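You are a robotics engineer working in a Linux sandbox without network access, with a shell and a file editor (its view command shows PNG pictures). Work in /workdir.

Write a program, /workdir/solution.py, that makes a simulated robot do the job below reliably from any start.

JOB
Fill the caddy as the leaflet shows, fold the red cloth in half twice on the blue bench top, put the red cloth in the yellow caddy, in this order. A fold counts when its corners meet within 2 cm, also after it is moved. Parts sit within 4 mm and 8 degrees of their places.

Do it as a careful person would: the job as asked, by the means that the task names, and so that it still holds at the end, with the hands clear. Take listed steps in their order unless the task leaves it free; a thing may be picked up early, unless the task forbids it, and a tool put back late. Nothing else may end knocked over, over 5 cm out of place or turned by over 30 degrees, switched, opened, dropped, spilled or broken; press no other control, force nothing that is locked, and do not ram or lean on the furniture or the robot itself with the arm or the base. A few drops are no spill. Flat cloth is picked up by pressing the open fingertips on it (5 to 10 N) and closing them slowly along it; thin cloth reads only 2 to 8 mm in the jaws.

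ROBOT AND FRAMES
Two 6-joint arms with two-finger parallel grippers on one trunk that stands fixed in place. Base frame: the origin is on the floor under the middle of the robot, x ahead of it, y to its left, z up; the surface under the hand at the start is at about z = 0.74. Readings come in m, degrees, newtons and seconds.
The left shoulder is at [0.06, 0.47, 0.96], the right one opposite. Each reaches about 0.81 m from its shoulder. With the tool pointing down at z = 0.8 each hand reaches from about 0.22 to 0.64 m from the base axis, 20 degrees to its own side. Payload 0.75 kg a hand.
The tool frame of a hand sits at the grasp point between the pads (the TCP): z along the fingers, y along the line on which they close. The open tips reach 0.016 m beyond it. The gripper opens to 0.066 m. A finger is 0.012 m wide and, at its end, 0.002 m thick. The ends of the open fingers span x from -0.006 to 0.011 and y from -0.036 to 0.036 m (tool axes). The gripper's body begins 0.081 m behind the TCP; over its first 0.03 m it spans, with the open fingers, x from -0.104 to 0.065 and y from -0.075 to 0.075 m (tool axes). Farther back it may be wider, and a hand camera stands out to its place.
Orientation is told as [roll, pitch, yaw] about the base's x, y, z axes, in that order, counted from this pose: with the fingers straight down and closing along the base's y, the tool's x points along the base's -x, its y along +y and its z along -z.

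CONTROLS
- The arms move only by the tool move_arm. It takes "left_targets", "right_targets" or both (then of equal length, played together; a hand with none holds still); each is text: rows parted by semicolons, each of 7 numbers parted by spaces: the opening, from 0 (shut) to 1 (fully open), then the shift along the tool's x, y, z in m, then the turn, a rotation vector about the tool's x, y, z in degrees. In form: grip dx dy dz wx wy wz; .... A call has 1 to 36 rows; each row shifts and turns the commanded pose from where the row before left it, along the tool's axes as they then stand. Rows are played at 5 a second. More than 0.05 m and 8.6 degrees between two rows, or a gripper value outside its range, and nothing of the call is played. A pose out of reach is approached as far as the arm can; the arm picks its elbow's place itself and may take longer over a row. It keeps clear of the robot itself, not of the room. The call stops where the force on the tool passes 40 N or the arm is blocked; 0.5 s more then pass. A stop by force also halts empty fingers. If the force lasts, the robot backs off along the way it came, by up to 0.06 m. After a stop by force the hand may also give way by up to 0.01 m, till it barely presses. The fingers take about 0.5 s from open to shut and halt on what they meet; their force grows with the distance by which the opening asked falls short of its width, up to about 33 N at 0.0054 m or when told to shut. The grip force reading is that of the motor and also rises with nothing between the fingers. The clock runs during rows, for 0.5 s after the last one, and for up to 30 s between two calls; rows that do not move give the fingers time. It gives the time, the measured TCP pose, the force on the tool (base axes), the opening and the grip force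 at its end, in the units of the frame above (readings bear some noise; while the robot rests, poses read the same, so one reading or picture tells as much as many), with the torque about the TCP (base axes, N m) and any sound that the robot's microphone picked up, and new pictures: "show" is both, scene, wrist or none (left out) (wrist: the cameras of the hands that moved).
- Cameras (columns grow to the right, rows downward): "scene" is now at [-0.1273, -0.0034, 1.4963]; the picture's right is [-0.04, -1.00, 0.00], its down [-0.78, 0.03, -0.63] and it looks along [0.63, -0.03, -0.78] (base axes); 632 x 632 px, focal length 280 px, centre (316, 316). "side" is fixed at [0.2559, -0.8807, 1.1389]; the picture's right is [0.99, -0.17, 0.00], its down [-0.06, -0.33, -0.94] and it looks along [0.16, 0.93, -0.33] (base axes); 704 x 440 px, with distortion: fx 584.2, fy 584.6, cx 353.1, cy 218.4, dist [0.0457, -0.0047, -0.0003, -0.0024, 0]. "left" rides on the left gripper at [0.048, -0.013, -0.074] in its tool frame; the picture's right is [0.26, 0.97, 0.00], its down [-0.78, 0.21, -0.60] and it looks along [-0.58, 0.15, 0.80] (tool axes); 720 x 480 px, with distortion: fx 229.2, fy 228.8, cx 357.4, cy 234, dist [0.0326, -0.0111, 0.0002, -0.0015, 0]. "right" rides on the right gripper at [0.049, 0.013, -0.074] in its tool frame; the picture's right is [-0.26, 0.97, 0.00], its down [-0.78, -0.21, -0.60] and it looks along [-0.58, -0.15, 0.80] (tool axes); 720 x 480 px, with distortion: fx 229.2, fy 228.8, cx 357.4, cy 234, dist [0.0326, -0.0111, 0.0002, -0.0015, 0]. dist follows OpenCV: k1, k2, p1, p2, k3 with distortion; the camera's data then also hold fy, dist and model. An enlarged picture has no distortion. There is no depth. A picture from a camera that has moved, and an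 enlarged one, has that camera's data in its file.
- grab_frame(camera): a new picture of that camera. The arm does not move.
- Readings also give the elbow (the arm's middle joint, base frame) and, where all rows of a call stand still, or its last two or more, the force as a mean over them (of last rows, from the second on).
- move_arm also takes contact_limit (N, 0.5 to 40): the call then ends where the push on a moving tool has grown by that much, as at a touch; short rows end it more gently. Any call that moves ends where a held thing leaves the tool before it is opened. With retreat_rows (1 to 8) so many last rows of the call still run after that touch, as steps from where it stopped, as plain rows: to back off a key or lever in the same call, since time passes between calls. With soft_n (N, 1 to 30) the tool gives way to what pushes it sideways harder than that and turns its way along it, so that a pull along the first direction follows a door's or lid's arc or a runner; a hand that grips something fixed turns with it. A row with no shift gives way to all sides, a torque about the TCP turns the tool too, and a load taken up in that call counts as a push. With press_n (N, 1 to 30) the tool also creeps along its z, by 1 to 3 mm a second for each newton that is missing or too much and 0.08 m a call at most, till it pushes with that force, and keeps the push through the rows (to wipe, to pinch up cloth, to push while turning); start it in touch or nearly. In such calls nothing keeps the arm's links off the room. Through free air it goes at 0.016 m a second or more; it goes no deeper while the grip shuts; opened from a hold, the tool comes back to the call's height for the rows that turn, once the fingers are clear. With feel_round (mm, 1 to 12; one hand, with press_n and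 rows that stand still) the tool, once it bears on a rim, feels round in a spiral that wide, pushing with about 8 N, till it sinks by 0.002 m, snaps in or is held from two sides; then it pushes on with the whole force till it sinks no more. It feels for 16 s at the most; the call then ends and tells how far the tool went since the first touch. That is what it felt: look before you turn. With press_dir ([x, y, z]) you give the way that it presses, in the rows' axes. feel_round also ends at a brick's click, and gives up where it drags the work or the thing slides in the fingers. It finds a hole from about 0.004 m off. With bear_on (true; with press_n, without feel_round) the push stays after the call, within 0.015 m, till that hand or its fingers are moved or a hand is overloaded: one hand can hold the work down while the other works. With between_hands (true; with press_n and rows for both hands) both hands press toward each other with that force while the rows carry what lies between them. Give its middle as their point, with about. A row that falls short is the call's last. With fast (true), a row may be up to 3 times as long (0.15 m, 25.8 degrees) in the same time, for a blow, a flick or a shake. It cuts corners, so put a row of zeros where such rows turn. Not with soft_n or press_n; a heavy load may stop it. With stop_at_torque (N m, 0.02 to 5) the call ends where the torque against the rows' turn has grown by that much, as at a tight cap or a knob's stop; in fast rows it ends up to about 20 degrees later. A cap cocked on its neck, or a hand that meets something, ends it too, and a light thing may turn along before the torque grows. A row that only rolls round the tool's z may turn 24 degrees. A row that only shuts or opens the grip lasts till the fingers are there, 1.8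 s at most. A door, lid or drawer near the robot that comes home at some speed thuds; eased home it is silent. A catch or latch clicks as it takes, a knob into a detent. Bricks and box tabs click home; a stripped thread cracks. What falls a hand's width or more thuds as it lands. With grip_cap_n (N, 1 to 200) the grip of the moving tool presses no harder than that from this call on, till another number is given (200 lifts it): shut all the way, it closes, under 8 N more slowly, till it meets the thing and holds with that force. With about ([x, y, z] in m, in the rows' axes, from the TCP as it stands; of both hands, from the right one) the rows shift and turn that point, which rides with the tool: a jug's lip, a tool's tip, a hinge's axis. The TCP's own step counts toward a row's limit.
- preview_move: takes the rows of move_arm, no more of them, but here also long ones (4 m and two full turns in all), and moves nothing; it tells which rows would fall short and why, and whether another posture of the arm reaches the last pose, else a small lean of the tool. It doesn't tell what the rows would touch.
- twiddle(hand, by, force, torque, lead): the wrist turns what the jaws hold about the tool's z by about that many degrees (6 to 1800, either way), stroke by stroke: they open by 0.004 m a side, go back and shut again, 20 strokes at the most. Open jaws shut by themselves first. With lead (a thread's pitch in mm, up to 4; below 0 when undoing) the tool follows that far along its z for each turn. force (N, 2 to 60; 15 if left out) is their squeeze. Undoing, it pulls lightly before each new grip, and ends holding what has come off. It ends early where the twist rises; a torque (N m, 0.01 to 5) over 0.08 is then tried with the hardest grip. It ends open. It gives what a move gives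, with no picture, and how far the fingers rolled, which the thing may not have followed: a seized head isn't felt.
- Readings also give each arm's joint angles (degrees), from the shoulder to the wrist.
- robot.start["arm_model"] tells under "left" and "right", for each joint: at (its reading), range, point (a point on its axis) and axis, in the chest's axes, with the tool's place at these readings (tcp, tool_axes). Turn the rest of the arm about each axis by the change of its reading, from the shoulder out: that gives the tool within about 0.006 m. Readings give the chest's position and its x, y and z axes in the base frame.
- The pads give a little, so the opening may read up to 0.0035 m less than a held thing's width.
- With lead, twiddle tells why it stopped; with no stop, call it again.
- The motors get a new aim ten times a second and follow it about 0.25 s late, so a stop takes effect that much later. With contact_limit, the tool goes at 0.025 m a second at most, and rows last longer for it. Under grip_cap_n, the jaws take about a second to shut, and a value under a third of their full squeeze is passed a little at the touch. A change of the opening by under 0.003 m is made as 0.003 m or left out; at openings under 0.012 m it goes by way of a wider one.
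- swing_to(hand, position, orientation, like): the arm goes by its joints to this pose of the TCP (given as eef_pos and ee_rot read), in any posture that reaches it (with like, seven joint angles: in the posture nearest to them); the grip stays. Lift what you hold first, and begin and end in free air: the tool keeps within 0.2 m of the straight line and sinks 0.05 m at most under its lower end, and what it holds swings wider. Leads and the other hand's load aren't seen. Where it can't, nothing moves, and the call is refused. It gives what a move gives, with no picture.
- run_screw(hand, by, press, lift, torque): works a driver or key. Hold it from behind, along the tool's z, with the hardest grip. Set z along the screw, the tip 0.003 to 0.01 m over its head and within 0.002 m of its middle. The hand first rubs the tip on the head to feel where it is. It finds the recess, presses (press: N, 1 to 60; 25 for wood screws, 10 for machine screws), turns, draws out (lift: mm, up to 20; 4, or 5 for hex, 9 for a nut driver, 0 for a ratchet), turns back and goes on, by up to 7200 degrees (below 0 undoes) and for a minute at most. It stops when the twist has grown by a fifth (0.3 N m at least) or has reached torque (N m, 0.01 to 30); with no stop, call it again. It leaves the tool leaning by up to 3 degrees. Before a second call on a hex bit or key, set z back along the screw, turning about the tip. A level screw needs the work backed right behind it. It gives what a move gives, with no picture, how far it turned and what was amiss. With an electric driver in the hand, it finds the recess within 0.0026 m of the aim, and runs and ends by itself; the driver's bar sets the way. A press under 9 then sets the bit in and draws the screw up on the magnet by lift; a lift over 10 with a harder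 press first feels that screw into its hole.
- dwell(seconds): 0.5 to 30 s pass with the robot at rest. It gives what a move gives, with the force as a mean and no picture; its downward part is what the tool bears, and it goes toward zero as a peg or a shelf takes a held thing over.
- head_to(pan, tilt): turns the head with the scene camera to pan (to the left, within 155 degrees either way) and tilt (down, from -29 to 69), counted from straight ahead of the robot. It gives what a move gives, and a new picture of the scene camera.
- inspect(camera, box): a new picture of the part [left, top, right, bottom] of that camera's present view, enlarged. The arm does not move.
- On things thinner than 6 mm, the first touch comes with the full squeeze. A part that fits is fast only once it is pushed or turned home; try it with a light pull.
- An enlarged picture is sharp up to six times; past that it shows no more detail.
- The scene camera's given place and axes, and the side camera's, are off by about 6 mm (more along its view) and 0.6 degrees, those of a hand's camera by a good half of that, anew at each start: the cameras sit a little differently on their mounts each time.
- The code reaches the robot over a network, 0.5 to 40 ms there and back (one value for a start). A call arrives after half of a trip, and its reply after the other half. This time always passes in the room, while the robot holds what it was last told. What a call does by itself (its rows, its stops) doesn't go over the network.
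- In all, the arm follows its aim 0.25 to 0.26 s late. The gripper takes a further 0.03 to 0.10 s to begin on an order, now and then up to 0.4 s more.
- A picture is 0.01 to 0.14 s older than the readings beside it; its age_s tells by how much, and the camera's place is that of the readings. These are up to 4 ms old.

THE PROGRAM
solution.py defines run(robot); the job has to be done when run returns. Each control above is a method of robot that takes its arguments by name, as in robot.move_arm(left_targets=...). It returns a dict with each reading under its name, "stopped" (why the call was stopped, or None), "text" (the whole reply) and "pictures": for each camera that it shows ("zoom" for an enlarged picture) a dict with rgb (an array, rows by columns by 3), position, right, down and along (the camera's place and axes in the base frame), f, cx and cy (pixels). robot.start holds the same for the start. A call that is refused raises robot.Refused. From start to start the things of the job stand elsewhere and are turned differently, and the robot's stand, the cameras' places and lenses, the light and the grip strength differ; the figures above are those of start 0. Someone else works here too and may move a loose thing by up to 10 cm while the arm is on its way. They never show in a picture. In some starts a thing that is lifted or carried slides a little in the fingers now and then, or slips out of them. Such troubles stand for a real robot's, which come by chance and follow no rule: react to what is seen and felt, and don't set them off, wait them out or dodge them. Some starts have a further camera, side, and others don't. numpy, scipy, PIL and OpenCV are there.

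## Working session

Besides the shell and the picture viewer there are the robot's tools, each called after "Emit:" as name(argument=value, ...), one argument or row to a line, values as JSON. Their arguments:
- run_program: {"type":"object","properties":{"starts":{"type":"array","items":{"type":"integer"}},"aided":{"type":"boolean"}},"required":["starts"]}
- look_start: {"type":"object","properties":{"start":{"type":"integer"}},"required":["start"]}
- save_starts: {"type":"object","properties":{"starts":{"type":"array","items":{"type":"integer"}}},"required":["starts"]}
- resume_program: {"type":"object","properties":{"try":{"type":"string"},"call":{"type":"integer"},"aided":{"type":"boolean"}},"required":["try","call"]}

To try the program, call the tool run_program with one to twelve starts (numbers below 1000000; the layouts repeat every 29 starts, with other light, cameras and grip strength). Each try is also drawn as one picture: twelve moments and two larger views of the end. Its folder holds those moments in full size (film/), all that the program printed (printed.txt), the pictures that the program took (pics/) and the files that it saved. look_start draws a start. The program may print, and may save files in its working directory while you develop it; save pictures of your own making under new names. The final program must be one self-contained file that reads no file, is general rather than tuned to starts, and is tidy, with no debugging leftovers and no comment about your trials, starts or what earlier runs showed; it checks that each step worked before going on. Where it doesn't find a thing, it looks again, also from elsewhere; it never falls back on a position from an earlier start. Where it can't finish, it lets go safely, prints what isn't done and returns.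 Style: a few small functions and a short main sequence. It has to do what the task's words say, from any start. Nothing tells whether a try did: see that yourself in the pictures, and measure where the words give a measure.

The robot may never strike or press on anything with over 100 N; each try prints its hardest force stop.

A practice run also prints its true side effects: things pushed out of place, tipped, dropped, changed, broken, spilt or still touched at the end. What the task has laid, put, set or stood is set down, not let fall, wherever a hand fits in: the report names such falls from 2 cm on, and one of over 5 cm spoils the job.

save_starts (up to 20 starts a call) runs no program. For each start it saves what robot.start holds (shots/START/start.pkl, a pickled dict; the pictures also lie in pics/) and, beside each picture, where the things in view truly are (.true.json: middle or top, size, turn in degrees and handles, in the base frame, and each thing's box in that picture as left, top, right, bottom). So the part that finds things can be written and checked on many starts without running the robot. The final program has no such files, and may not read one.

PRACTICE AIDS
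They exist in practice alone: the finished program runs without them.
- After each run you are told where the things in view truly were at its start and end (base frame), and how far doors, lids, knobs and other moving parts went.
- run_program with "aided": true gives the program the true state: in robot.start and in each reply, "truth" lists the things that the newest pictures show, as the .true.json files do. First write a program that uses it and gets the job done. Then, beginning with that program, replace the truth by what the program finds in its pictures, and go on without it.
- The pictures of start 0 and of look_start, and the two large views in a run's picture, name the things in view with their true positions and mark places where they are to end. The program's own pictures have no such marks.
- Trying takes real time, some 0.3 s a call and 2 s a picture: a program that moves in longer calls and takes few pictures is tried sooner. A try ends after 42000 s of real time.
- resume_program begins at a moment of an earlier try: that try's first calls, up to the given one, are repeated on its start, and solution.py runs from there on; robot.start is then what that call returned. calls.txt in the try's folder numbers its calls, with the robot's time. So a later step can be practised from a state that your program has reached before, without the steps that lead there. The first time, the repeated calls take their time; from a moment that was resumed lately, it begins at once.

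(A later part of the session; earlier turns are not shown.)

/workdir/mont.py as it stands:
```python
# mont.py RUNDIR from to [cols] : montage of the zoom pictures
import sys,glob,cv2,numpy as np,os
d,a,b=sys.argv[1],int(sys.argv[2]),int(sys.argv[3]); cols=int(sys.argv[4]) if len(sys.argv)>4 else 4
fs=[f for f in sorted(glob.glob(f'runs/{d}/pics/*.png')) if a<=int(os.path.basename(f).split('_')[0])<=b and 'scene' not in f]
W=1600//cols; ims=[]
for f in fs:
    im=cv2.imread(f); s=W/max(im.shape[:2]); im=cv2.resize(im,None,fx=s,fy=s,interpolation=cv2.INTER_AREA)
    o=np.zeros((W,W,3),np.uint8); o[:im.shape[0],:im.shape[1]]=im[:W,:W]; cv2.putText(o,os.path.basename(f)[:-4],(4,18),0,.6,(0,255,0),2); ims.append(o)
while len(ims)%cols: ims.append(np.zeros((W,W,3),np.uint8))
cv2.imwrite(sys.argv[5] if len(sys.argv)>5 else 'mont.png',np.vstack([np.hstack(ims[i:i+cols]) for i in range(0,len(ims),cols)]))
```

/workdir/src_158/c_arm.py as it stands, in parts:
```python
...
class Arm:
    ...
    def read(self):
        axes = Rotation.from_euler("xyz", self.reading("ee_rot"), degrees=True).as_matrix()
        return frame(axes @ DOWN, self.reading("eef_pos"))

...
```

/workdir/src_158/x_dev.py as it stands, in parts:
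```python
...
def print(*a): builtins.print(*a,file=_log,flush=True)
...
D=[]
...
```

View /workdir/m1.png

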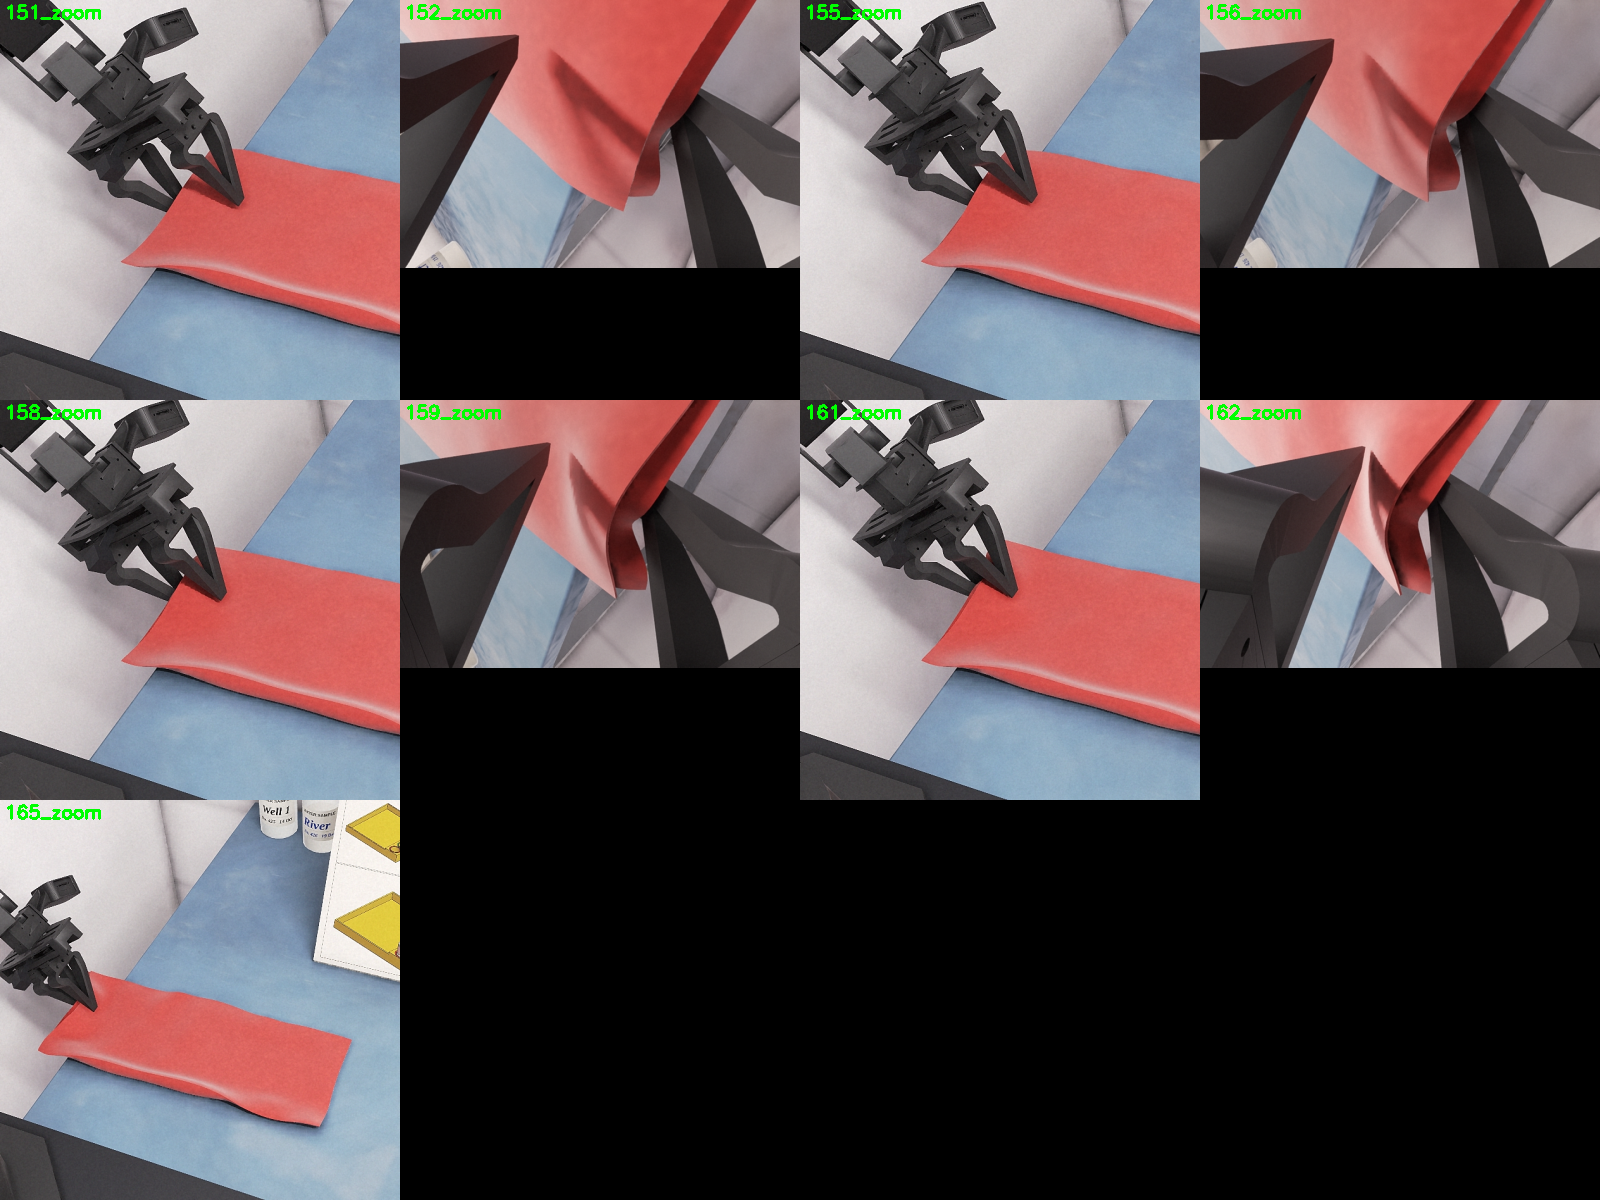

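View /workdir/m2.png

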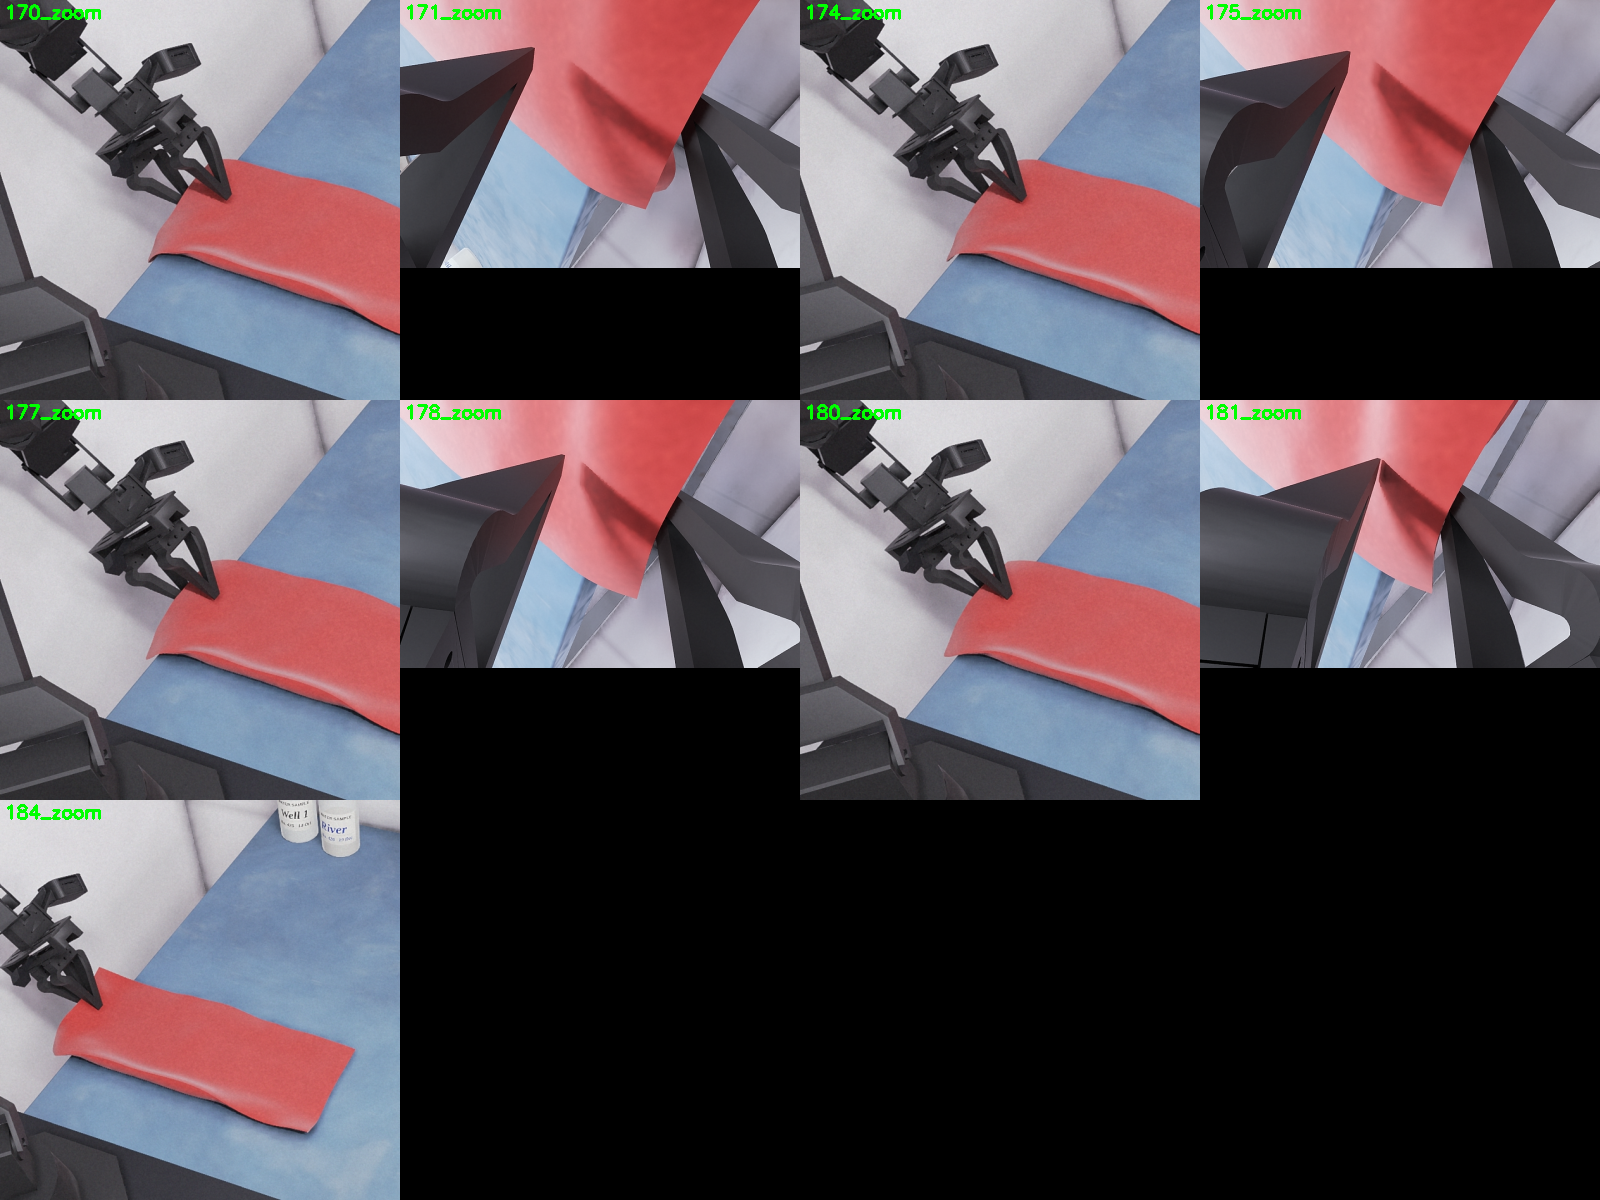

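```bash
cd /workdir && cat > t131.py <<'E'
import sys,glob,re,numpy as np
rows=[]
for r in range(int(sys.argv[1]),int(sys.argv[2])+1):
  for d in sorted(glob.glob(f'runs/{r}_start*')):
    try: L=open(d+'/log.txt').read().split('\n')
    except: continue
    e=[l for l in L if l.startswith('F edge')]
    if not e: continue
    c=np.array(eval(re.search(r'\[\[.*?\]\]',e[0]).group()))
    if abs(c[2,1])<300: continue
    q=[l for l in L if l.startswith('Q ')][-1]
    h=[l for l in L if l.startswith('L hang')][-1]; dn=[l for l in L if l.startswith('L down')][-1]
    H=np.array([eval(x) for x in re.findall(r'\[.*?\]',h)[:4]]); D=np.array([eval(x) for x in re.findall(r'\[.*?\]',dn)[:4]])
    n=int(d.split('start')[1])
    see=[l for l in L if l.startswith('C see')][0].split()[3:5]
    rows.append((n%29,f"{d[5:]:15s} L{n%29:2d} left {c[1,:2]-c[0,:2]} right {c[3,:2]-c[2,:2]} hang dy {H[1,1]-H[0,1]} {H[3,1]-H[2,1]} y {H[:,1]} down dy {D[1,1]-D[0,1]} {D[3,1]-D[2,1]} {see} {re.findall(r't[0-9]+',q)}"))
for _,s in sorted(rows): print(s)
E
python3 t131.py 162 166
```

```text
Traceback (most recent call last):
  File "/workdir/t131.py", line 11, in <module>
    q=[l for l in L if l.startswith('Q ')][-1]
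      ~~~~~~~~~~~~~~~~~~~~~~~~~~~~~~~~~~~~^^^^
IndexError: list index out of range
```

```bash
cd /workdir && sed -i "s/    if not e: continue/    if not e or r==165: continue/" t131.py; python3 t131.py 162 166
```

```text
162_start350    L 2 left [  4 -11] right [  1 -11] hang dy -16 -11 y [29 13  3 -8] down dy -11 -10 ['[237,', '440,'] ['t6', 't20']
164_start381    L 4 left [ -2 -10] right [ 9 -7] hang dy -10 -11 y [ 21  11  -7 -18] down dy -11 -6 ['[232,', '605,'] ['t6', 't26']
162_start353    L 5 left [ -1 -12] right [-1 -8] hang dy -15 -12 y [ 27  12  -4 -16] down dy -11 -8 ['[263,', '477,'] ['t6', 't8']
164_start383    L 6 left [ -2 -11] right [  1 -11] hang dy -12 -10 y [ 23  11  -5 -15] down dy -11 -10 ['[290,', '200,'] ['t6', 't6']
162_start355    L 7 left [  0 -11] right [  1 -10] hang dy -13 -12 y [ 28  15   2 -10] down dy -11 -10 ['[218,', '252,'] ['t6', 't6']
164_start384    L 7 left [ -2 -11] right [  3 -10] hang dy -13 -11 y [ 26  13   0 -11] down dy -11 -10 ['[226,', '244,'] ['t6', 't6']
166_start1022   L 7 left [ -2 -12] right [  0 -12] hang dy -14 -13 y [ 23   9  -3 -16] down dy -13 -12 ['[231,', '251,'] ['t6', 't6']
166_start1051   L 7 left [  6 -13] right [  2 -12] hang dy -15 -13 y [ 25  10   1 -12] down dy -12 -11 ['[225,', '254,'] ['t6', 't6']
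166_start1080   L 7 left [  0 -11] right [  2 -10] hang dy -14 -14 y [ 28  14   3 -11] down dy -11 -10 ['[221,', '251,'] ['t6', 't6']
164_start385    L 8 left [ 2 -8] right [13 -7] hang dy -12 -8 y [ 29  17  -3 -11] down dy -8 -7 ['[296,', '490,'] ['t6', 't14']
164_start386    L 9 left [  4 -11] right [11 -9] hang dy -16 -12 y [27 11  3 -9] down dy -11 -10 ['[244,', '294,'] ['t6', 't6']
164_start389    L12 left [ -1 -12] right [  0 -11] hang dy -13 -13 y [ 27  14   0 -13] down dy -12 -11 ['[266,', '269,'] ['t6', 't6']
166_start1027   L12 left [-3 -9] right [ 7 -7] hang dy -11 -10 y [31 20  2 -8] down dy -10 -8 ['[255,', '272,'] ['t6', 't6']
166_start1056   L12 left [  4 -11] right [  5 -12] hang dy -11 -12 y [ 28  17   0 -12] down dy -11 -11 ['[249,', '271,'] ['t6', 't6']
164_start391    L14 left [ -5 -10] right [ 1 -9] hang dy -11 -9 y [ 27  16  -4 -13] down dy -10 -9 ['[243,', '356,'] ['t6', 't6']
162_start363    L15 left [ -1 -11] right [ 12 -10] hang dy -14 -14 y [ 31  17   3 -11] down dy -11 -9 ['[222,', '349,'] ['t6', 't6']
164_start393    L16 left [ -1 -10] right [ 8 -9] hang dy -15 -12 y [ 29  14  -2 -14] down dy -10 -7 ['[239,', '325,'] ['t6', 't6']
162_start365    L17 left [-2 -9] right [ 4 -9] hang dy -12 -15 y [ 21   9  -5 -20] down dy -9 -9 ['[256,', '417,'] ['t6', 't8']
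162_start367    L19 left [ -3 -13] right [ -1 -12] hang dy -14 -13 y [ 26  12  -3 -16] down dy -13 -11 ['[250,', '280,'] ['t6', 't6']
164_start396    L19 left [-2 -9] right [ 9 -6] hang dy -12 -8 y [32 20  2 -6] down dy -9 -8 ['[242,', '278,'] ['t6', 't6']
166_start1034   L19 left [  4 -11] right [10 -9] hang dy -15 -13 y [ 29  14   2 -11] down dy -10 -8 ['[249,', '271,'] ['t6', 't6']
166_start1063   L19 left [  1 -10] right [  2 -10] hang dy -15 -15 y [ 32  17   4 -11] down dy -10 -10 ['[252,', '284,'] ['t6', 't6']
166_start1092   L19 left [  2 -13] right [  1 -12] hang dy -14 -13 y [ 27  13  -3 -16] down dy -13 -12 ['[259,', '275,'] ['t6', 't6']
164_start397    L20 left [-3 -8] right [11 -8] hang dy -13 -11 y [ 30  17   1 -10] down dy -8 -7 ['[239,', '373,'] ['t6', 't6']
162_start340    L21 left [ -3 -11] right [ 6 -8] hang dy -13 -12 y [ 27  14  -4 -16] down dy -11 -7 ['[205,', '266,'] ['t6', 't6']
162_start369    L21 left [  0 -11] right [  1 -10] hang dy -11 -11 y [29 18  2 -9] down dy -11 -10 ['[206,', '256,'] ['t6', 't6']
164_start399    L22 left [  9 -10] right [13 -9] hang dy -16 -13 y [ 27  11  -1 -14] down dy -10 -9 ['[206,', '290,'] ['t6', 't6']
162_start342    L23 left [  0 -12] right [  0 -10] hang dy -12 -13 y [ 30  18   3 -10] down dy -12 -11 ['[221,', '332,'] ['t6', 't6']
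162_start372    L24 left [ 3 -9] right [11 -7] hang dy -13 -8 y [30 17  3 -5] down dy -9 -7 ['[204,', '423,'] ['t6', 't18']
162_start344    L25 left [ -3 -10] right [ 6 -7] hang dy -12 -12 y [ 26  14  -2 -14] down dy -10 -6 ['[240,', '412,'] ['t6', 't16']
162_start346    L27 left [ -3 -11] right [ 8 -9] hang dy -13 -11 y [ 24  11  -2 -13] down dy -11 -9 ['[261,', '428,'] ['t6', 't16']
164_start405    L28 left [ -2 -11] right [  0 -11] hang dy -14 -13 y [ 25  11  -2 -15] down dy -13 -11 ['[257,', '324,'] ['t6', 't6']
```

```bash
cd /workdir && ls runs/164_start384/pics | grep png | awk -F_ '$1>530 && $1<620' | tr '\n' ' '; sed -n 340,380p runs/164_start384/log.txt | cut -c1-180; python3 mont.py 164_start384 555 615 4
```

```text
532_zoom.png 534_scene.png 535_zoom.png 538_left.png 547_scene.png 548_zoom.png 549_scene.png 550_zoom.png 570_scene.png 571_zoom.png 574_left.png 582_scene.png 583_zoom.png 587_zoom.png 596_zoom.png 598_zoom.png 599_scene.png 600_zoom.png 602_zoom.png 604_zoom.png 607_zoom.png 611_zoom.png 615_zoom.png 616_scene.png 617_zoom.png 619_scene.png   seen [[12, 9], [6, 4], [2, 1], [14, 0]] box-own [-109, 204] [-145, -3] size [151, 182] -5
sight left 46 113 [ 4.3  0.1 -4.8 -0.1 -0.2 -0.2] True
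felt [-0. -1.] [0, -1, -1] [1.6, 0.6, 15.4]
slid l t 567.8 [0.425 0.333 0.761] [ 5.   0.5 -0.4 -0.2 -0.1  0.4] F [1.3, -1.2, 9.8] gap 0.0659 0.1
SAVE turned 572.5
C see 573.5 [353, 425, 2] rel [[-10, -21, -1], [-14, -12, 0], [-6, -23, 2]] S 24 pairs 24 10 0.768 0.26 
  seen [[3, 1], [4, 3], [14, 5], [16, -2]] box-own [-14, -2] [22, -166] size [160, 172] 8
brink 0.5674
felt [-0. -1.] [1, 3, -1] [-1.2, -3.6, 9.9]
felt [-1. -0.] [-2, 2, -1] [3.6, 14.6, -9.8]
C see 598.4 [353, 425, 2] rel [[-10, -21, -1], [-14, -12, 0], [-6, -23, 2]] S 24 pairs 24 10 0.768 0.26 
  seen [[3, 1], [4, 3], [14, 5], [16, -2]] box-own [-14, -2] [22, -166] size [160, 172] 8
edge [  -8.  -182.     7.9] 0.187
F edge [[14, 0, 2], [4, -22, 4], [1, -19, 1], [-2, -10, 2]] d [10, 4] S 24 0.0659
sight left 51 123 [-0.1  0.6  1.7  0.   0.   0.2] True
felt [-0. -1.] [1, 0, 2] [0.6, -2.3, 21.3]
slid l t 608.4 [0.429 0.535 0.761] [ 1.2 -2.6  1.5 -0.   0.1 -0.6] F [-7.0, -4.6, 9.5] gap 0.0659 0.1
C see 613.6 [345, 597, -7] rel [[-2, -13, -1], [-5, -6, -2], [5, -3, -3]] S 13 pairs 7 8 0.767 0.26 
  seen [[-3, -5], [5, 4], [14, 9], [10, 6]] box-own [-6, -2] [1, -164] size [158, 167] 1
edge [-4.4  1.5  0.4] 0.187
F edge [[3, -10, -7], [7, -13, -10], [0, -23, -8], [-3, -16, -9]] d [6, 8] S 13 0.0659
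align [-1, 0, 0]
under l t 624.7 [0.376 0.58  0.735] [ 0.2 -0.5 -0.8  0.1 -0.1 -0.1] F [-2.2, -2.6, -5.8] gap 0.0655 0.1
FIRM [(0.004, 9.5)]
shut l t 633.5 [0.366 0.583 0.759] [-0.6 -3.   1.9 -0.6 -0.1 -0.3] F [0.6, 0.0, 0.0] gap 0.0032 26.0
F shut [[37, -4, 19], [23, -21, 21], [12, -23, 21], [11, -16, 27]] d [18, 7] S 31 0.0032
  tool [[-26, 3, -20], [4, 3, -24], [0, 1, -32], [-5, 0, -18]] 0.0032 26.0
C hang 637.8 [551, 424, 1] rel [[-96, 49, 249], [-94, 54, 257], [-86, 52, 245]] S 279 pairs 265 10 0.998 0.14 
  tool [[-18, 34, 245], [4, 2, -24], [-1, 0, -31], [-5, 0, -17]] 0.0032 25.7
over 158 0.5
C over 645.0 [432, -232, 39] rel [[-52, 49, 182], [-51, 56, 188], [-41, 49, 180]] S 203 pairs 191 9 0.967 0.13 ('inF', [129, -154], [[214, -119], [204, -107], [61, -210], [81, -256
laid l t 649.5 [ 0.307 -0.066  0.776] [ 1.4 -6.1  3.7 -1.  -0.3 -0.2] F [4.6, -6.4, 6.1] gap 0.0036 25.5
C laid 649.5 [431, -223, 28] rel [[-132, 155, 11], [-129, 159, 18], [-121, 156, 7]] S 205 pairs 197 9 0.81 0.24 ('inF', [61, -72], [[156, -35], [24, -34], [-12, -172], [167, -180]]
C prepat 653.9 [431, -223, 28] rel [[-138, 178, -22], [-134, 183, -21], [-110, 189, -21]] S 228 pairs 220 6 0.809 0.26 ('inF', [38, -29], [[139, -22], [-1, 17], [-44, -143], [134, 
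pat l t 660.6 [ 0.299 -0.06   0.767] [ 0.5 -0.1 -0.3 -0.1  0.1  0.1] F [2.2, -5.3, 6.3] gap 0.0068 0.1
C pat 660.6 [431, -223, 28] rel [[-138, 178, -22], [-134, 182, -22], [-109, 190, -20]] S 227 pairs 220 6 0.809 0.26 ('inF', [38, -29], [[138, -22], [-1, 16], [-44, -144], [133, -16
C in 665.7 [431, -223, 27] rel [[-138, 178, -21], [-135, 188, -20], [-109, 194, -20]] S 233 pairs 224 10 0.809 0.26 ('inF', [58, -50], [[157, -35], [14, -5], [-13, -171], [167, -18
C see 667.0 [431, -223, 27] rel [[-138, 178, -21], [-135, 188, -20], [-109, 194, -20]] S 233 pairs 224 10 0.809 0.26 
  seen [[5, 0], [13, -4], [22, -8], [11, -2]] box-own [-135, 198] [-35, -165] size [189, 170] -11
C bay 667.0 [431, -223, 27] rel [[-138, 178, -21], [-135, 188, -20], [-109, 194, -20]] S 233 pairs 224 10 0.809 0.26 ('inF', [-12, 38], [[87, 52], [-56, 82], [-83, -84], [97, -93]]
SAVE put_away 667.9
```

View /workdir/mont.png

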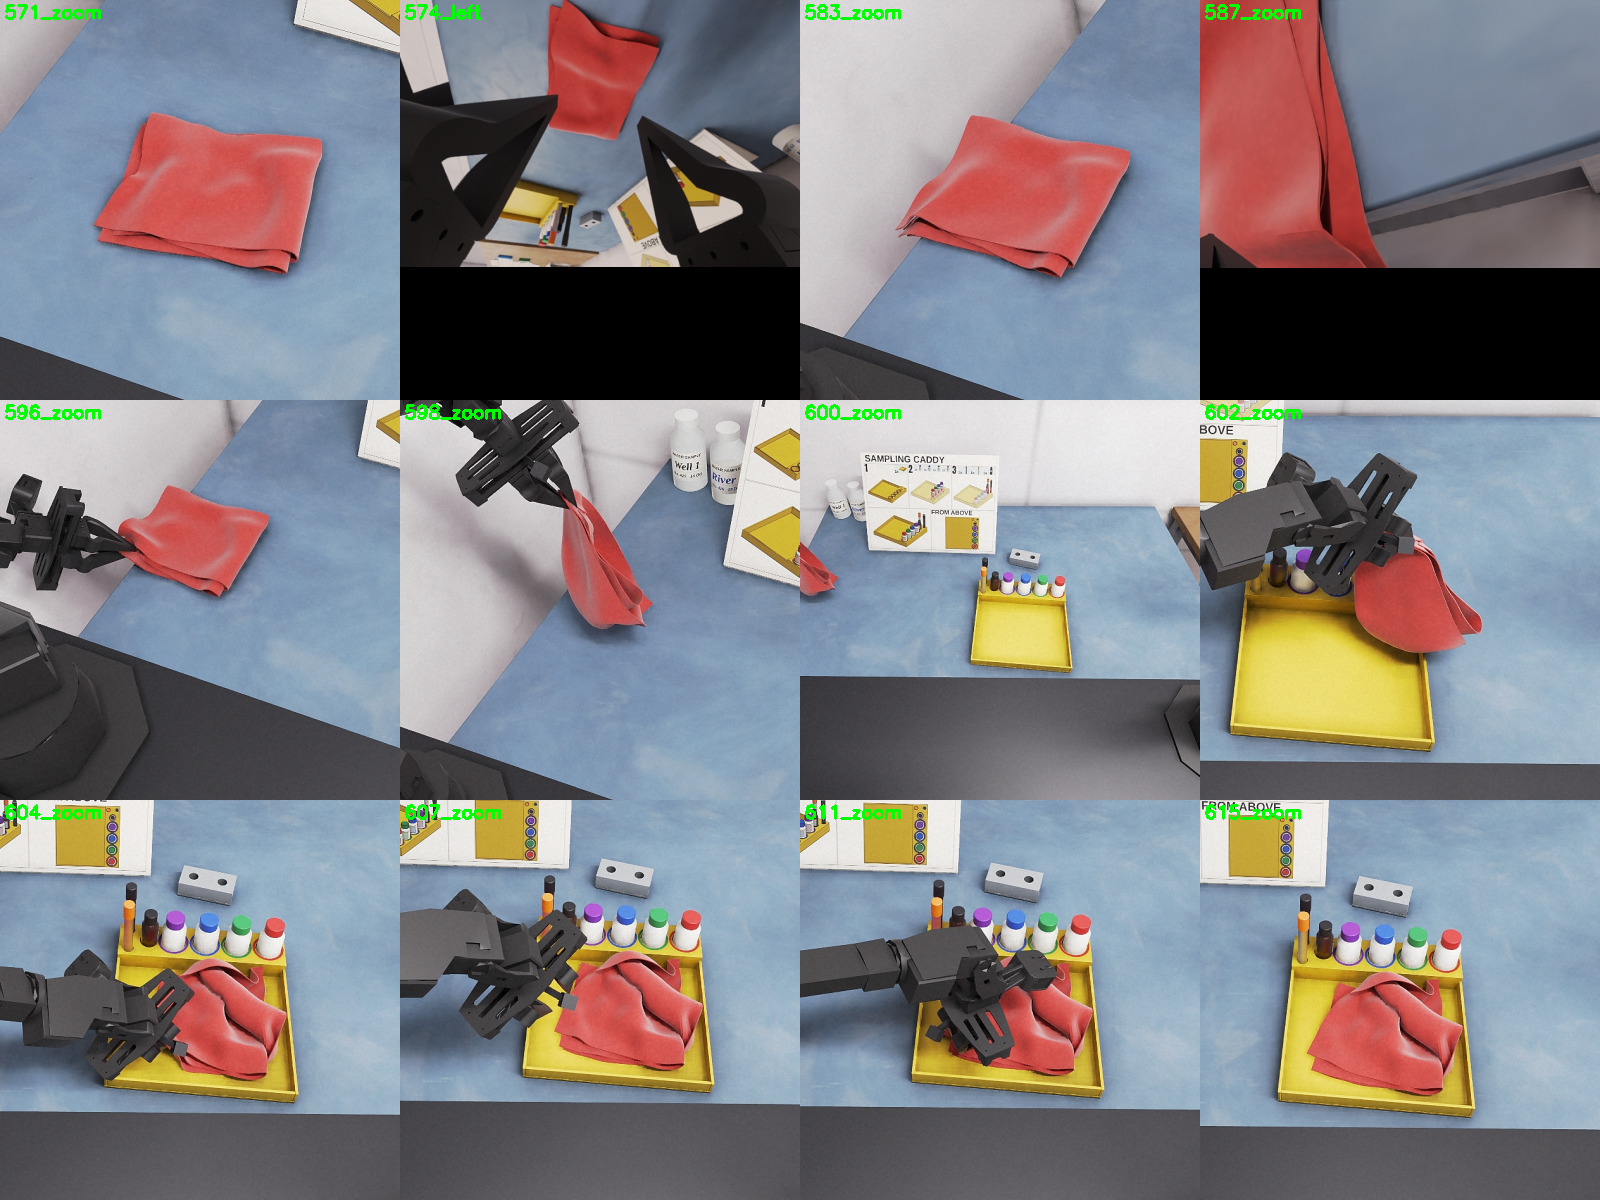

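```bash
cd /workdir && cat > t132.py <<'E'
import sys,glob,re,numpy as np
rows=[]
for r in range(int(sys.argv[1]),int(sys.argv[2])+1):
  for d in sorted(glob.glob(f'runs/{r}_start*')):
    try: L=open(d+'/log.txt').read().split('\n')
    except: continue
    i=[k for k,l in enumerate(L) if l.startswith('C hang')]
    if not i: continue
    i=i[0]; t=[l for l in L[:i] if l.startswith('  tool')]
    if len(t)<2: continue
    c=np.array(eval(re.search(r'\[\[.*?\]\]',t[-1]).group())); g=t[-1].split()[-2:]; g2=t[0].split()[-2:]; gh=L[i+1].split()[-2:]
    e=[l for l in L[:i] if l.startswith('F edge')][-1]; E=np.array(eval(re.search(r'\[\[.*?\]\]',e).group()))
    S=lambda tag:[re.search(r' S (\d+)',l).group(1) for l in L if l.startswith(tag)][-1:]
    rows.append((float(g[0]),f"{d[5:]:14s} g {g[0]} {g[1]} hang {gh[0]} two {g2[0]} x {c[:,0]} z {c[:,2]} ex {E[:,0]} S {S('F fold2')}{S('C hang')}{S('C bay')}"))
for _,s in sorted(rows): print(s.replace("'",""))
E
python3 t132.py 148 164
```

```text
164_start384   g 0.0032 26.0 hang 0.0032 two 0.0029 x [-26   4   0  -5] z [-20 -24 -32 -18] ex [ 3  7  0 -3] S [24][279][236]
150_start319   g 0.0035 27.8 hang 0.0032 two 0.0024 x [ 4 13  4 85] z [-27 -22 -30  53] ex [ 9 17  3  5] S [126][125][126]
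154_start178   g 0.0036 33.4 hang 0.0036 two 0.0034 x [-5  4 -7  3] z [-37 -28 -32 -32] ex [-3 -1  0  2] S [13][15][14]
150_start327   g 0.0037 32.7 hang 0.0037 two 0.0028 x [-3  3 -6  2] z [-58 -38 -48 -52] ex [5 3 8 7] S [16][22][16]
154_start344   g 0.0037 33.0 hang 0.0034 two 0.0028 x [6 4 0 2] z [-56 -42 -50 -49] ex [-1  4  2 -1] S [12][15][7]
157_start357   g 0.0037 33.0 hang 0.0035 two 0.0026 x [ -5  -8 -13  -5] z [-53 -40 -50 -49] ex [-1  1  6  2] S [12][15][11]
157_start349   g 0.0038 32.3 hang 0.0035 two 0.0024 x [ 8  3  5 -6] z [-59 -40 -46 -45] ex [-6 14  4  2] S [19][21][20]
160_start353   g 0.0038 33.1 hang 0.0038 two 0.0026 x [13  1  5 16] z [-35 -23 -36 -33] ex [-6 -5 10 -1] S [19][18][15]
164_start381   g 0.0038 32.0 hang 0.0036 two 0.0027 x [ 2  1 -3  7] z [-30 -23 -34 -27] ex [ 2  2  6 -2] S [15][13][17]
150_start329   g 0.0039 28.1 hang 0.0039 two 0.0028 x [ 4  2 -1  6] z [-53 -40 -52 -49] ex [2 1 8 1] S [11][13][10]
153_start337   g 0.0039 33.4 hang 0.0039 two 0.0025 x [ 5 13  3  8] z [-47 -36 -44 -42] ex [-6 -6 -7 -7] S [13][14][12]
153_start62    g 0.0039 32.3 hang 0.0039 two 0.0024 x [-16  -1 -17  -1] z [-29 -29 -35 -29] ex [8 2 0 0] S [17][17][17]
157_start323   g 0.0039 33.0 hang 0.0039 two 0.0028 x [-11 -10 -16 -10] z [-36 -29 -35 -36] ex [2 1 6 3] S [10][11][12]
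160_start367   g 0.0039 33.0 hang 0.0039 two 0.0025 x [ 5 -6 -4  5] z [-36 -26 -37 -34] ex [ 0  2 14  3] S [15][18][15]
162_start367   g 0.0039 33.3 hang 0.0039 two 0.0028 x [-3  6 -1 -4] z [-45 -30 -36 -38] ex [1 6 2 3] S [17][18][21]
162_start369   g 0.0039 32.8 hang 0.0037 two 0.0028 x [ 5  4 -1  2] z [-53 -38 -47 -45] ex [-5  0 -1 -2] S [10][15][13]
150_start320   g 0.004 33.1 hang 0.0038 two 0.0031 x [14 19 13 16] z [-50 -39 -46 -48] ex [-2 -5 -3 -6] S [11][12][14]
157_start353   g 0.004 32.9 hang 0.0038 two 0.0026 x [ 5 21  5 14] z [-49 -35 -39 -41] ex [-1 -5 -6  2] S [18][22][20]
162_start346   g 0.004 24.2 hang 0.0036 two 0.0029 x [6 2 1 5] z [-50 -35 -44 -43] ex [ 7 12 17 10] S [12][16][9]
164_start385   g 0.004 32.9 hang 0.0037 two 0.0027 x [ 1 -5  0  1] z [-42 -32 -45 -42] ex [10  9 18  4] S [15][17][12]
150_start324   g 0.0041 33.0 hang 0.0037 two 0.003 x [ 2 10  4  6] z [-56 -40 -53 -52] ex [ 3 -1  1 -3] S [14][19][15]
153_start149   g 0.0041 33.2 hang 0.004 two 0.0029 x [-10  -3 -12  -6] z [-35 -25 -29 -34] ex [1 1 6 6] S [12][13][13]
153_start33    g 0.0041 28.0 hang 0.0039 two 0.003 x [-17   5  -9  -3] z [-26 -27 -31 -30] ex [11  1  1  2] S [18][21][22]
154_start339   g 0.0041 32.6 hang 0.0041 two 0.003 x [ 6  3 -2  6] z [-43 -24 -32 -36] ex [ 5  7 15 11] S [14][17][17]
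160_start371   g 0.0041 25.9 hang 0.0039 two 0.0025 x [ 3 -5 -5  4] z [-44 -28 -39 -40] ex [-3 -2 12  1] S [15][18][11]
150_start322   g 0.0042 25.7 hang 0.0039 two 0.003 x [11 17 13 16] z [-55 -40 -51 -51] ex [-1 -4  2 -3] S [15][18][16]
150_start330   g 0.0042 25.9 hang 0.004 two 0.0028 x [0 6 0 6] z [-46 -38 -46 -42] ex [ 6  1  0 -3] S [14][12][14]
154_start340   g 0.0042 32.9 hang 0.0039 two 0.0027 x [-4 -4 -8 -1] z [-43 -30 -44 -43] ex [ 4  0 10  0] S [16][14][14]
154_start343   g 0.0042 25.1 hang 0.0039 two 0.0027 x [-12   2 -10  -4] z [-42 -29 -40 -34] ex [13 11  7  8] S [17][19][17]
157_start359   g 0.0042 33.3 hang 0.0039 two 0.0026 x [5 7 3 8] z [-34 -22 -33 -32] ex [4 3 8 4] S [12][12][13]
160_start326   g 0.0042 32.9 hang 0.004 two 0.0027 x [ 6  1 -4  6] z [-41 -33 -43 -35] ex [-4 -1  3 -1] S [15][12][16]
160_start332   g 0.0042 27.8 hang 0.004 two 0.0029 x [13  6  6 13] z [-41 -28 -41 -38] ex [ 0  2 10  2] S [12][16][13]
160_start349   g 0.0042 31.6 hang 0.0038 two 0.0028 x [12  6  3 11] z [-39 -29 -41 -33] ex [-10  -6  -1  -7] S [13][12][16]
162_start340   g 0.0042 33.3 hang 0.004 two 0.0027 x [-1 -3 -4 -1] z [-44 -29 -38 -38] ex [-2  2  9  3] S [14][15][12]
162_start353   g 0.0042 32.8 hang 0.0038 two 0.0026 x [ 8 14  7  6] z [-47 -35 -39 -38] ex [-1  6 -1  0] S [13][13][10]
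162_start372   g 0.0042 33.5 hang 0.0038 two 0.0027 x [ -8 -14 -10  -9] z [-43 -28 -40 -38] ex [12 13 23 12] S [16][16][9]
164_start396   g 0.0042 33.3 hang 0.004 two 0.0024 x [-8 -2  0 -7] z [-38 -24 -34 -35] ex [ 9  9 12  3] S [22][16][15]
150_start318   g 0.0043 32.8 hang 0.0039 two 0.0023 x [-5 -2 -8  1] z [-35 -24 -32 -31] ex [ 8  6 11  9] S [11][12][10]
153_start332   g 0.0043 28.2 hang 0.0042 two 0.003 x [-6 12 -1  3] z [-37 -26 -34 -31] ex [9 6 1 5] S [23][23][21]
153_start333   g 0.0043 33.3 hang 0.004 two 0.0026 x [ 0  2 -2  5] z [-36 -29 -42 -33] ex [4 2 5 0] S [13][13][16]
154_start341   g 0.0043 26.3 hang 0.004 two 0.0027 x [ 6  4 -1  7] z [-43 -32 -43 -41] ex [1 0 4 0] S [12][13][14]
154_start342   g 0.0043 22.1 hang 0.004 two 0.0026 x [ 0  9 -2 11] z [-54 -34 -45 -43] ex [5 0 2 3] S [16][22][23]
157_start350   g 0.0043 28.4 hang 0.0041 two 0.0031 x [ 0 -2 -5  2] z [-34 -22 -32 -35] ex [10  8 16 11] S [12][12][15]
162_start344   g 0.0043 32.3 hang 0.004 two 0.0025 x [10  4  4  6] z [-46 -34 -43 -38] ex [1 7 7 1] S [9][13][12]
162_start350   g 0.0043 29.3 hang 0.0038 two 0.0025 x [-4  5 -3 -2] z [-42 -32 -39 -39] ex [12 12 10  8] S [15][16][14]
162_start365   g 0.0043 25.0 hang 0.0042 two 0.0029 x [5 5 2 5] z [-34 -24 -33 -30] ex [1 3 7 2] S [10][9][11]
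164_start386   g 0.0043 33.4 hang 0.0039 two 0.0025 x [-1 -2 -2 -1] z [-36 -25 -36 -34] ex [ 6  6 13  2] S [14][12][15]
164_start389   g 0.0043 32.5 hang 0.004 two 0.0029 x [-9  6 -5 -4] z [-38 -28 -38 -30] ex [8 8 1 1] S [18][18][18]
164_start393   g 0.0043 29.6 hang 0.004 two 0.0029 x [2 3 4 3] z [-38 -24 -37 -34] ex [ 0  0  6 -4] S [12][13][11]
164_start405   g 0.0043 27.8 hang 0.0038 two 0.0027 x [ 4 14  6  6] z [-45 -31 -41 -36] ex [6 9 1 1] S [15][17][20]
153_start336   g 0.0044 33.6 hang 0.0041 two 0.0027 x [7 5 3 9] z [-27 -21 -34 -28] ex [6 3 9 2] S [13][12][19]
153_start338   g 0.0044 33.1 hang 0.0041 two 0.0024 x [-3  9 -4  7] z [-33 -27 -38 -32] ex [11  1  1  2] S [16][17][18]
154_start347   g 0.0044 24.1 hang 0.0042 two 0.0026 x [-1  5 -6  6] z [-44 -32 -41 -35] ex [ 0 -1  1  2] S [16][15][17]
154_start348   g 0.0044 32.9 hang 0.0041 two 0.0031 x [ 5 13  4 11] z [-31 -24 -34 -27] ex [6 3 2 0] S [14][13][17]
157_start351   g 0.0044 29.2 hang 0.0042 two 0.0029 x [ 3 12  4  8] z [-38 -29 -40 -32] ex [-2 -2 -3 -6] S [15][14][13]
157_start354   g 0.0044 32.8 hang 0.004 two 0.0025 x [ 1  0 -3  4] z [-40 -27 -39 -37] ex [ 0 -1  7  1] S [13][13][12]
157_start355   g 0.0044 22.4 hang 0.0041 two 0.0027 x [ 7  3 -1  8] z [-48 -37 -50 -47] ex [-2 -5  3 -4] S [13][13][13]
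157_start356   g 0.0044 29.0 hang 0.0042 two 0.0028 x [-7  2 -9 -2] z [-34 -29 -36 -31] ex [8 6 3 6] S [14][12][15]
157_start358   g 0.0044 30.1 hang 0.0041 two 0.0026 x [12 15 10 17] z [-39 -32 -44 -39] ex [10  4  7  2] S [14][13][16]
160_start369   g 0.0044 32.6 hang 0.0039 two 0.0032 x [ 3 -9 -6  3] z [-39 -25 -35 -36] ex [-2 -2 12  2] S [16][19][22]
160_start370   g 0.0044 23.3 hang 0.0039 two 0.0025 x [ 3 -5 -5  6] z [-40 -26 -39 -41] ex [ 6  1 16  6] S [16][18][12]
162_start342   g 0.0044 22.1 hang 0.0042 two 0.0029 x [ 0  4 -4 -1] z [-48 -37 -46 -40] ex [-3  3 -2 -3] S [12][12][13]
162_start363   g 0.0044 23.2 hang 0.004 two 0.0028 x [-12 -11 -10  -6] z [-36 -22 -34 -34] ex [11  8 18  7] S [15][13][13]
164_start391   g 0.0044 27.7 hang 0.0039 two 0.0029 x [7 4 0 4] z [-46 -35 -44 -40] ex [0 4 3 1] S [9][12][12]
150_start326   g 0.0045 32.9 hang 0.004 two 0.0024 x [-6 10 -6  6] z [-34 -32 -38 -28] ex [11  4 -1  6] S [17][18][20]
153_start334   g 0.0045 27.4 hang 0.0042 two 0.0024 x [-10   3  -8  -1] z [-35 -23 -33 -28] ex [14 11 10 10] S [16][17][15]
150_start325   g 0.0046 23.2 hang 0.0042 two 0.0029 x [12 12  4 11] z [-45 -36 -46 -39] ex [-10  -6  -6  -9] S [13][13][15]
150_start328   g 0.0046 22.7 hang 0.0043 two 0.0034 x [ 6 10  5  7] z [-27 -17 -28 -25] ex [6 7 9 5] S [13][13][10]
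153_start331   g 0.0046 26.4 hang 0.0042 two 0.0027 x [ 2  1 -3  5] z [-37 -25 -35 -36] ex [ 4  1 11  4] S [14][13][11]
153_start335   g 0.0046 28.0 hang 0.0041 two 0.0025 x [ 3  6 -2  6] z [-39 -29 -39 -37] ex [ 0 -4  1 -2] S [13][13][17]
160_start340   g 0.0046 32.9 hang 0.0042 two 0.0025 x [ 9 -6 -5  9] z [-44 -28 -38 -37] ex [-2  0 14  6] S [17][21][13]
164_start383   g 0.0046 23.5 hang 0.0042 two 0.0027 x [ 0 14  7  5] z [-32 -23 -32 -26] ex [ 6  6  0 -1] S [18][18][19]
160_start342   g 0.0047 21.8 hang 0.0043 two 0.0029 x [-3  1 -6  0] z [-39 -33 -43 -37] ex [ 3  1  1 -1] S [13][12][14]
164_start397   g 0.0047 27.5 hang 0.0041 two 0.0028 x [-1 -9 -7 -4] z [-41 -26 -37 -35] ex [ 5  9 17  7] S [15][17][12]
164_start399   g 0.0047 24.1 hang 0.0039 two 0.0026 x [-4 -6 -3  1] z [-43 -31 -47 -45] ex [ 8  2 13 -1] S [17][16][13]
160_start363   g 0.0048 23.0 hang 0.004 two 0.0032 x [ 6 -3 -8  0] z [-44 -28 -35 -35] ex [ 2  7 12  9] S [12][19][14]
162_start355   g 0.0048 22.1 hang 0.0041 two 0.0031 x [-4 15  9 -3] z [-43 -27 -34 -39] ex [ 2  2 -3 -4] S [26][25][23]
157_start360   g 0.0051 21.2 hang 0.0043 two 0.0027 x [ 0  8 -1  4] z [-35 -28 -36 -31] ex [3 3 1 2] S [12][12][13]
```

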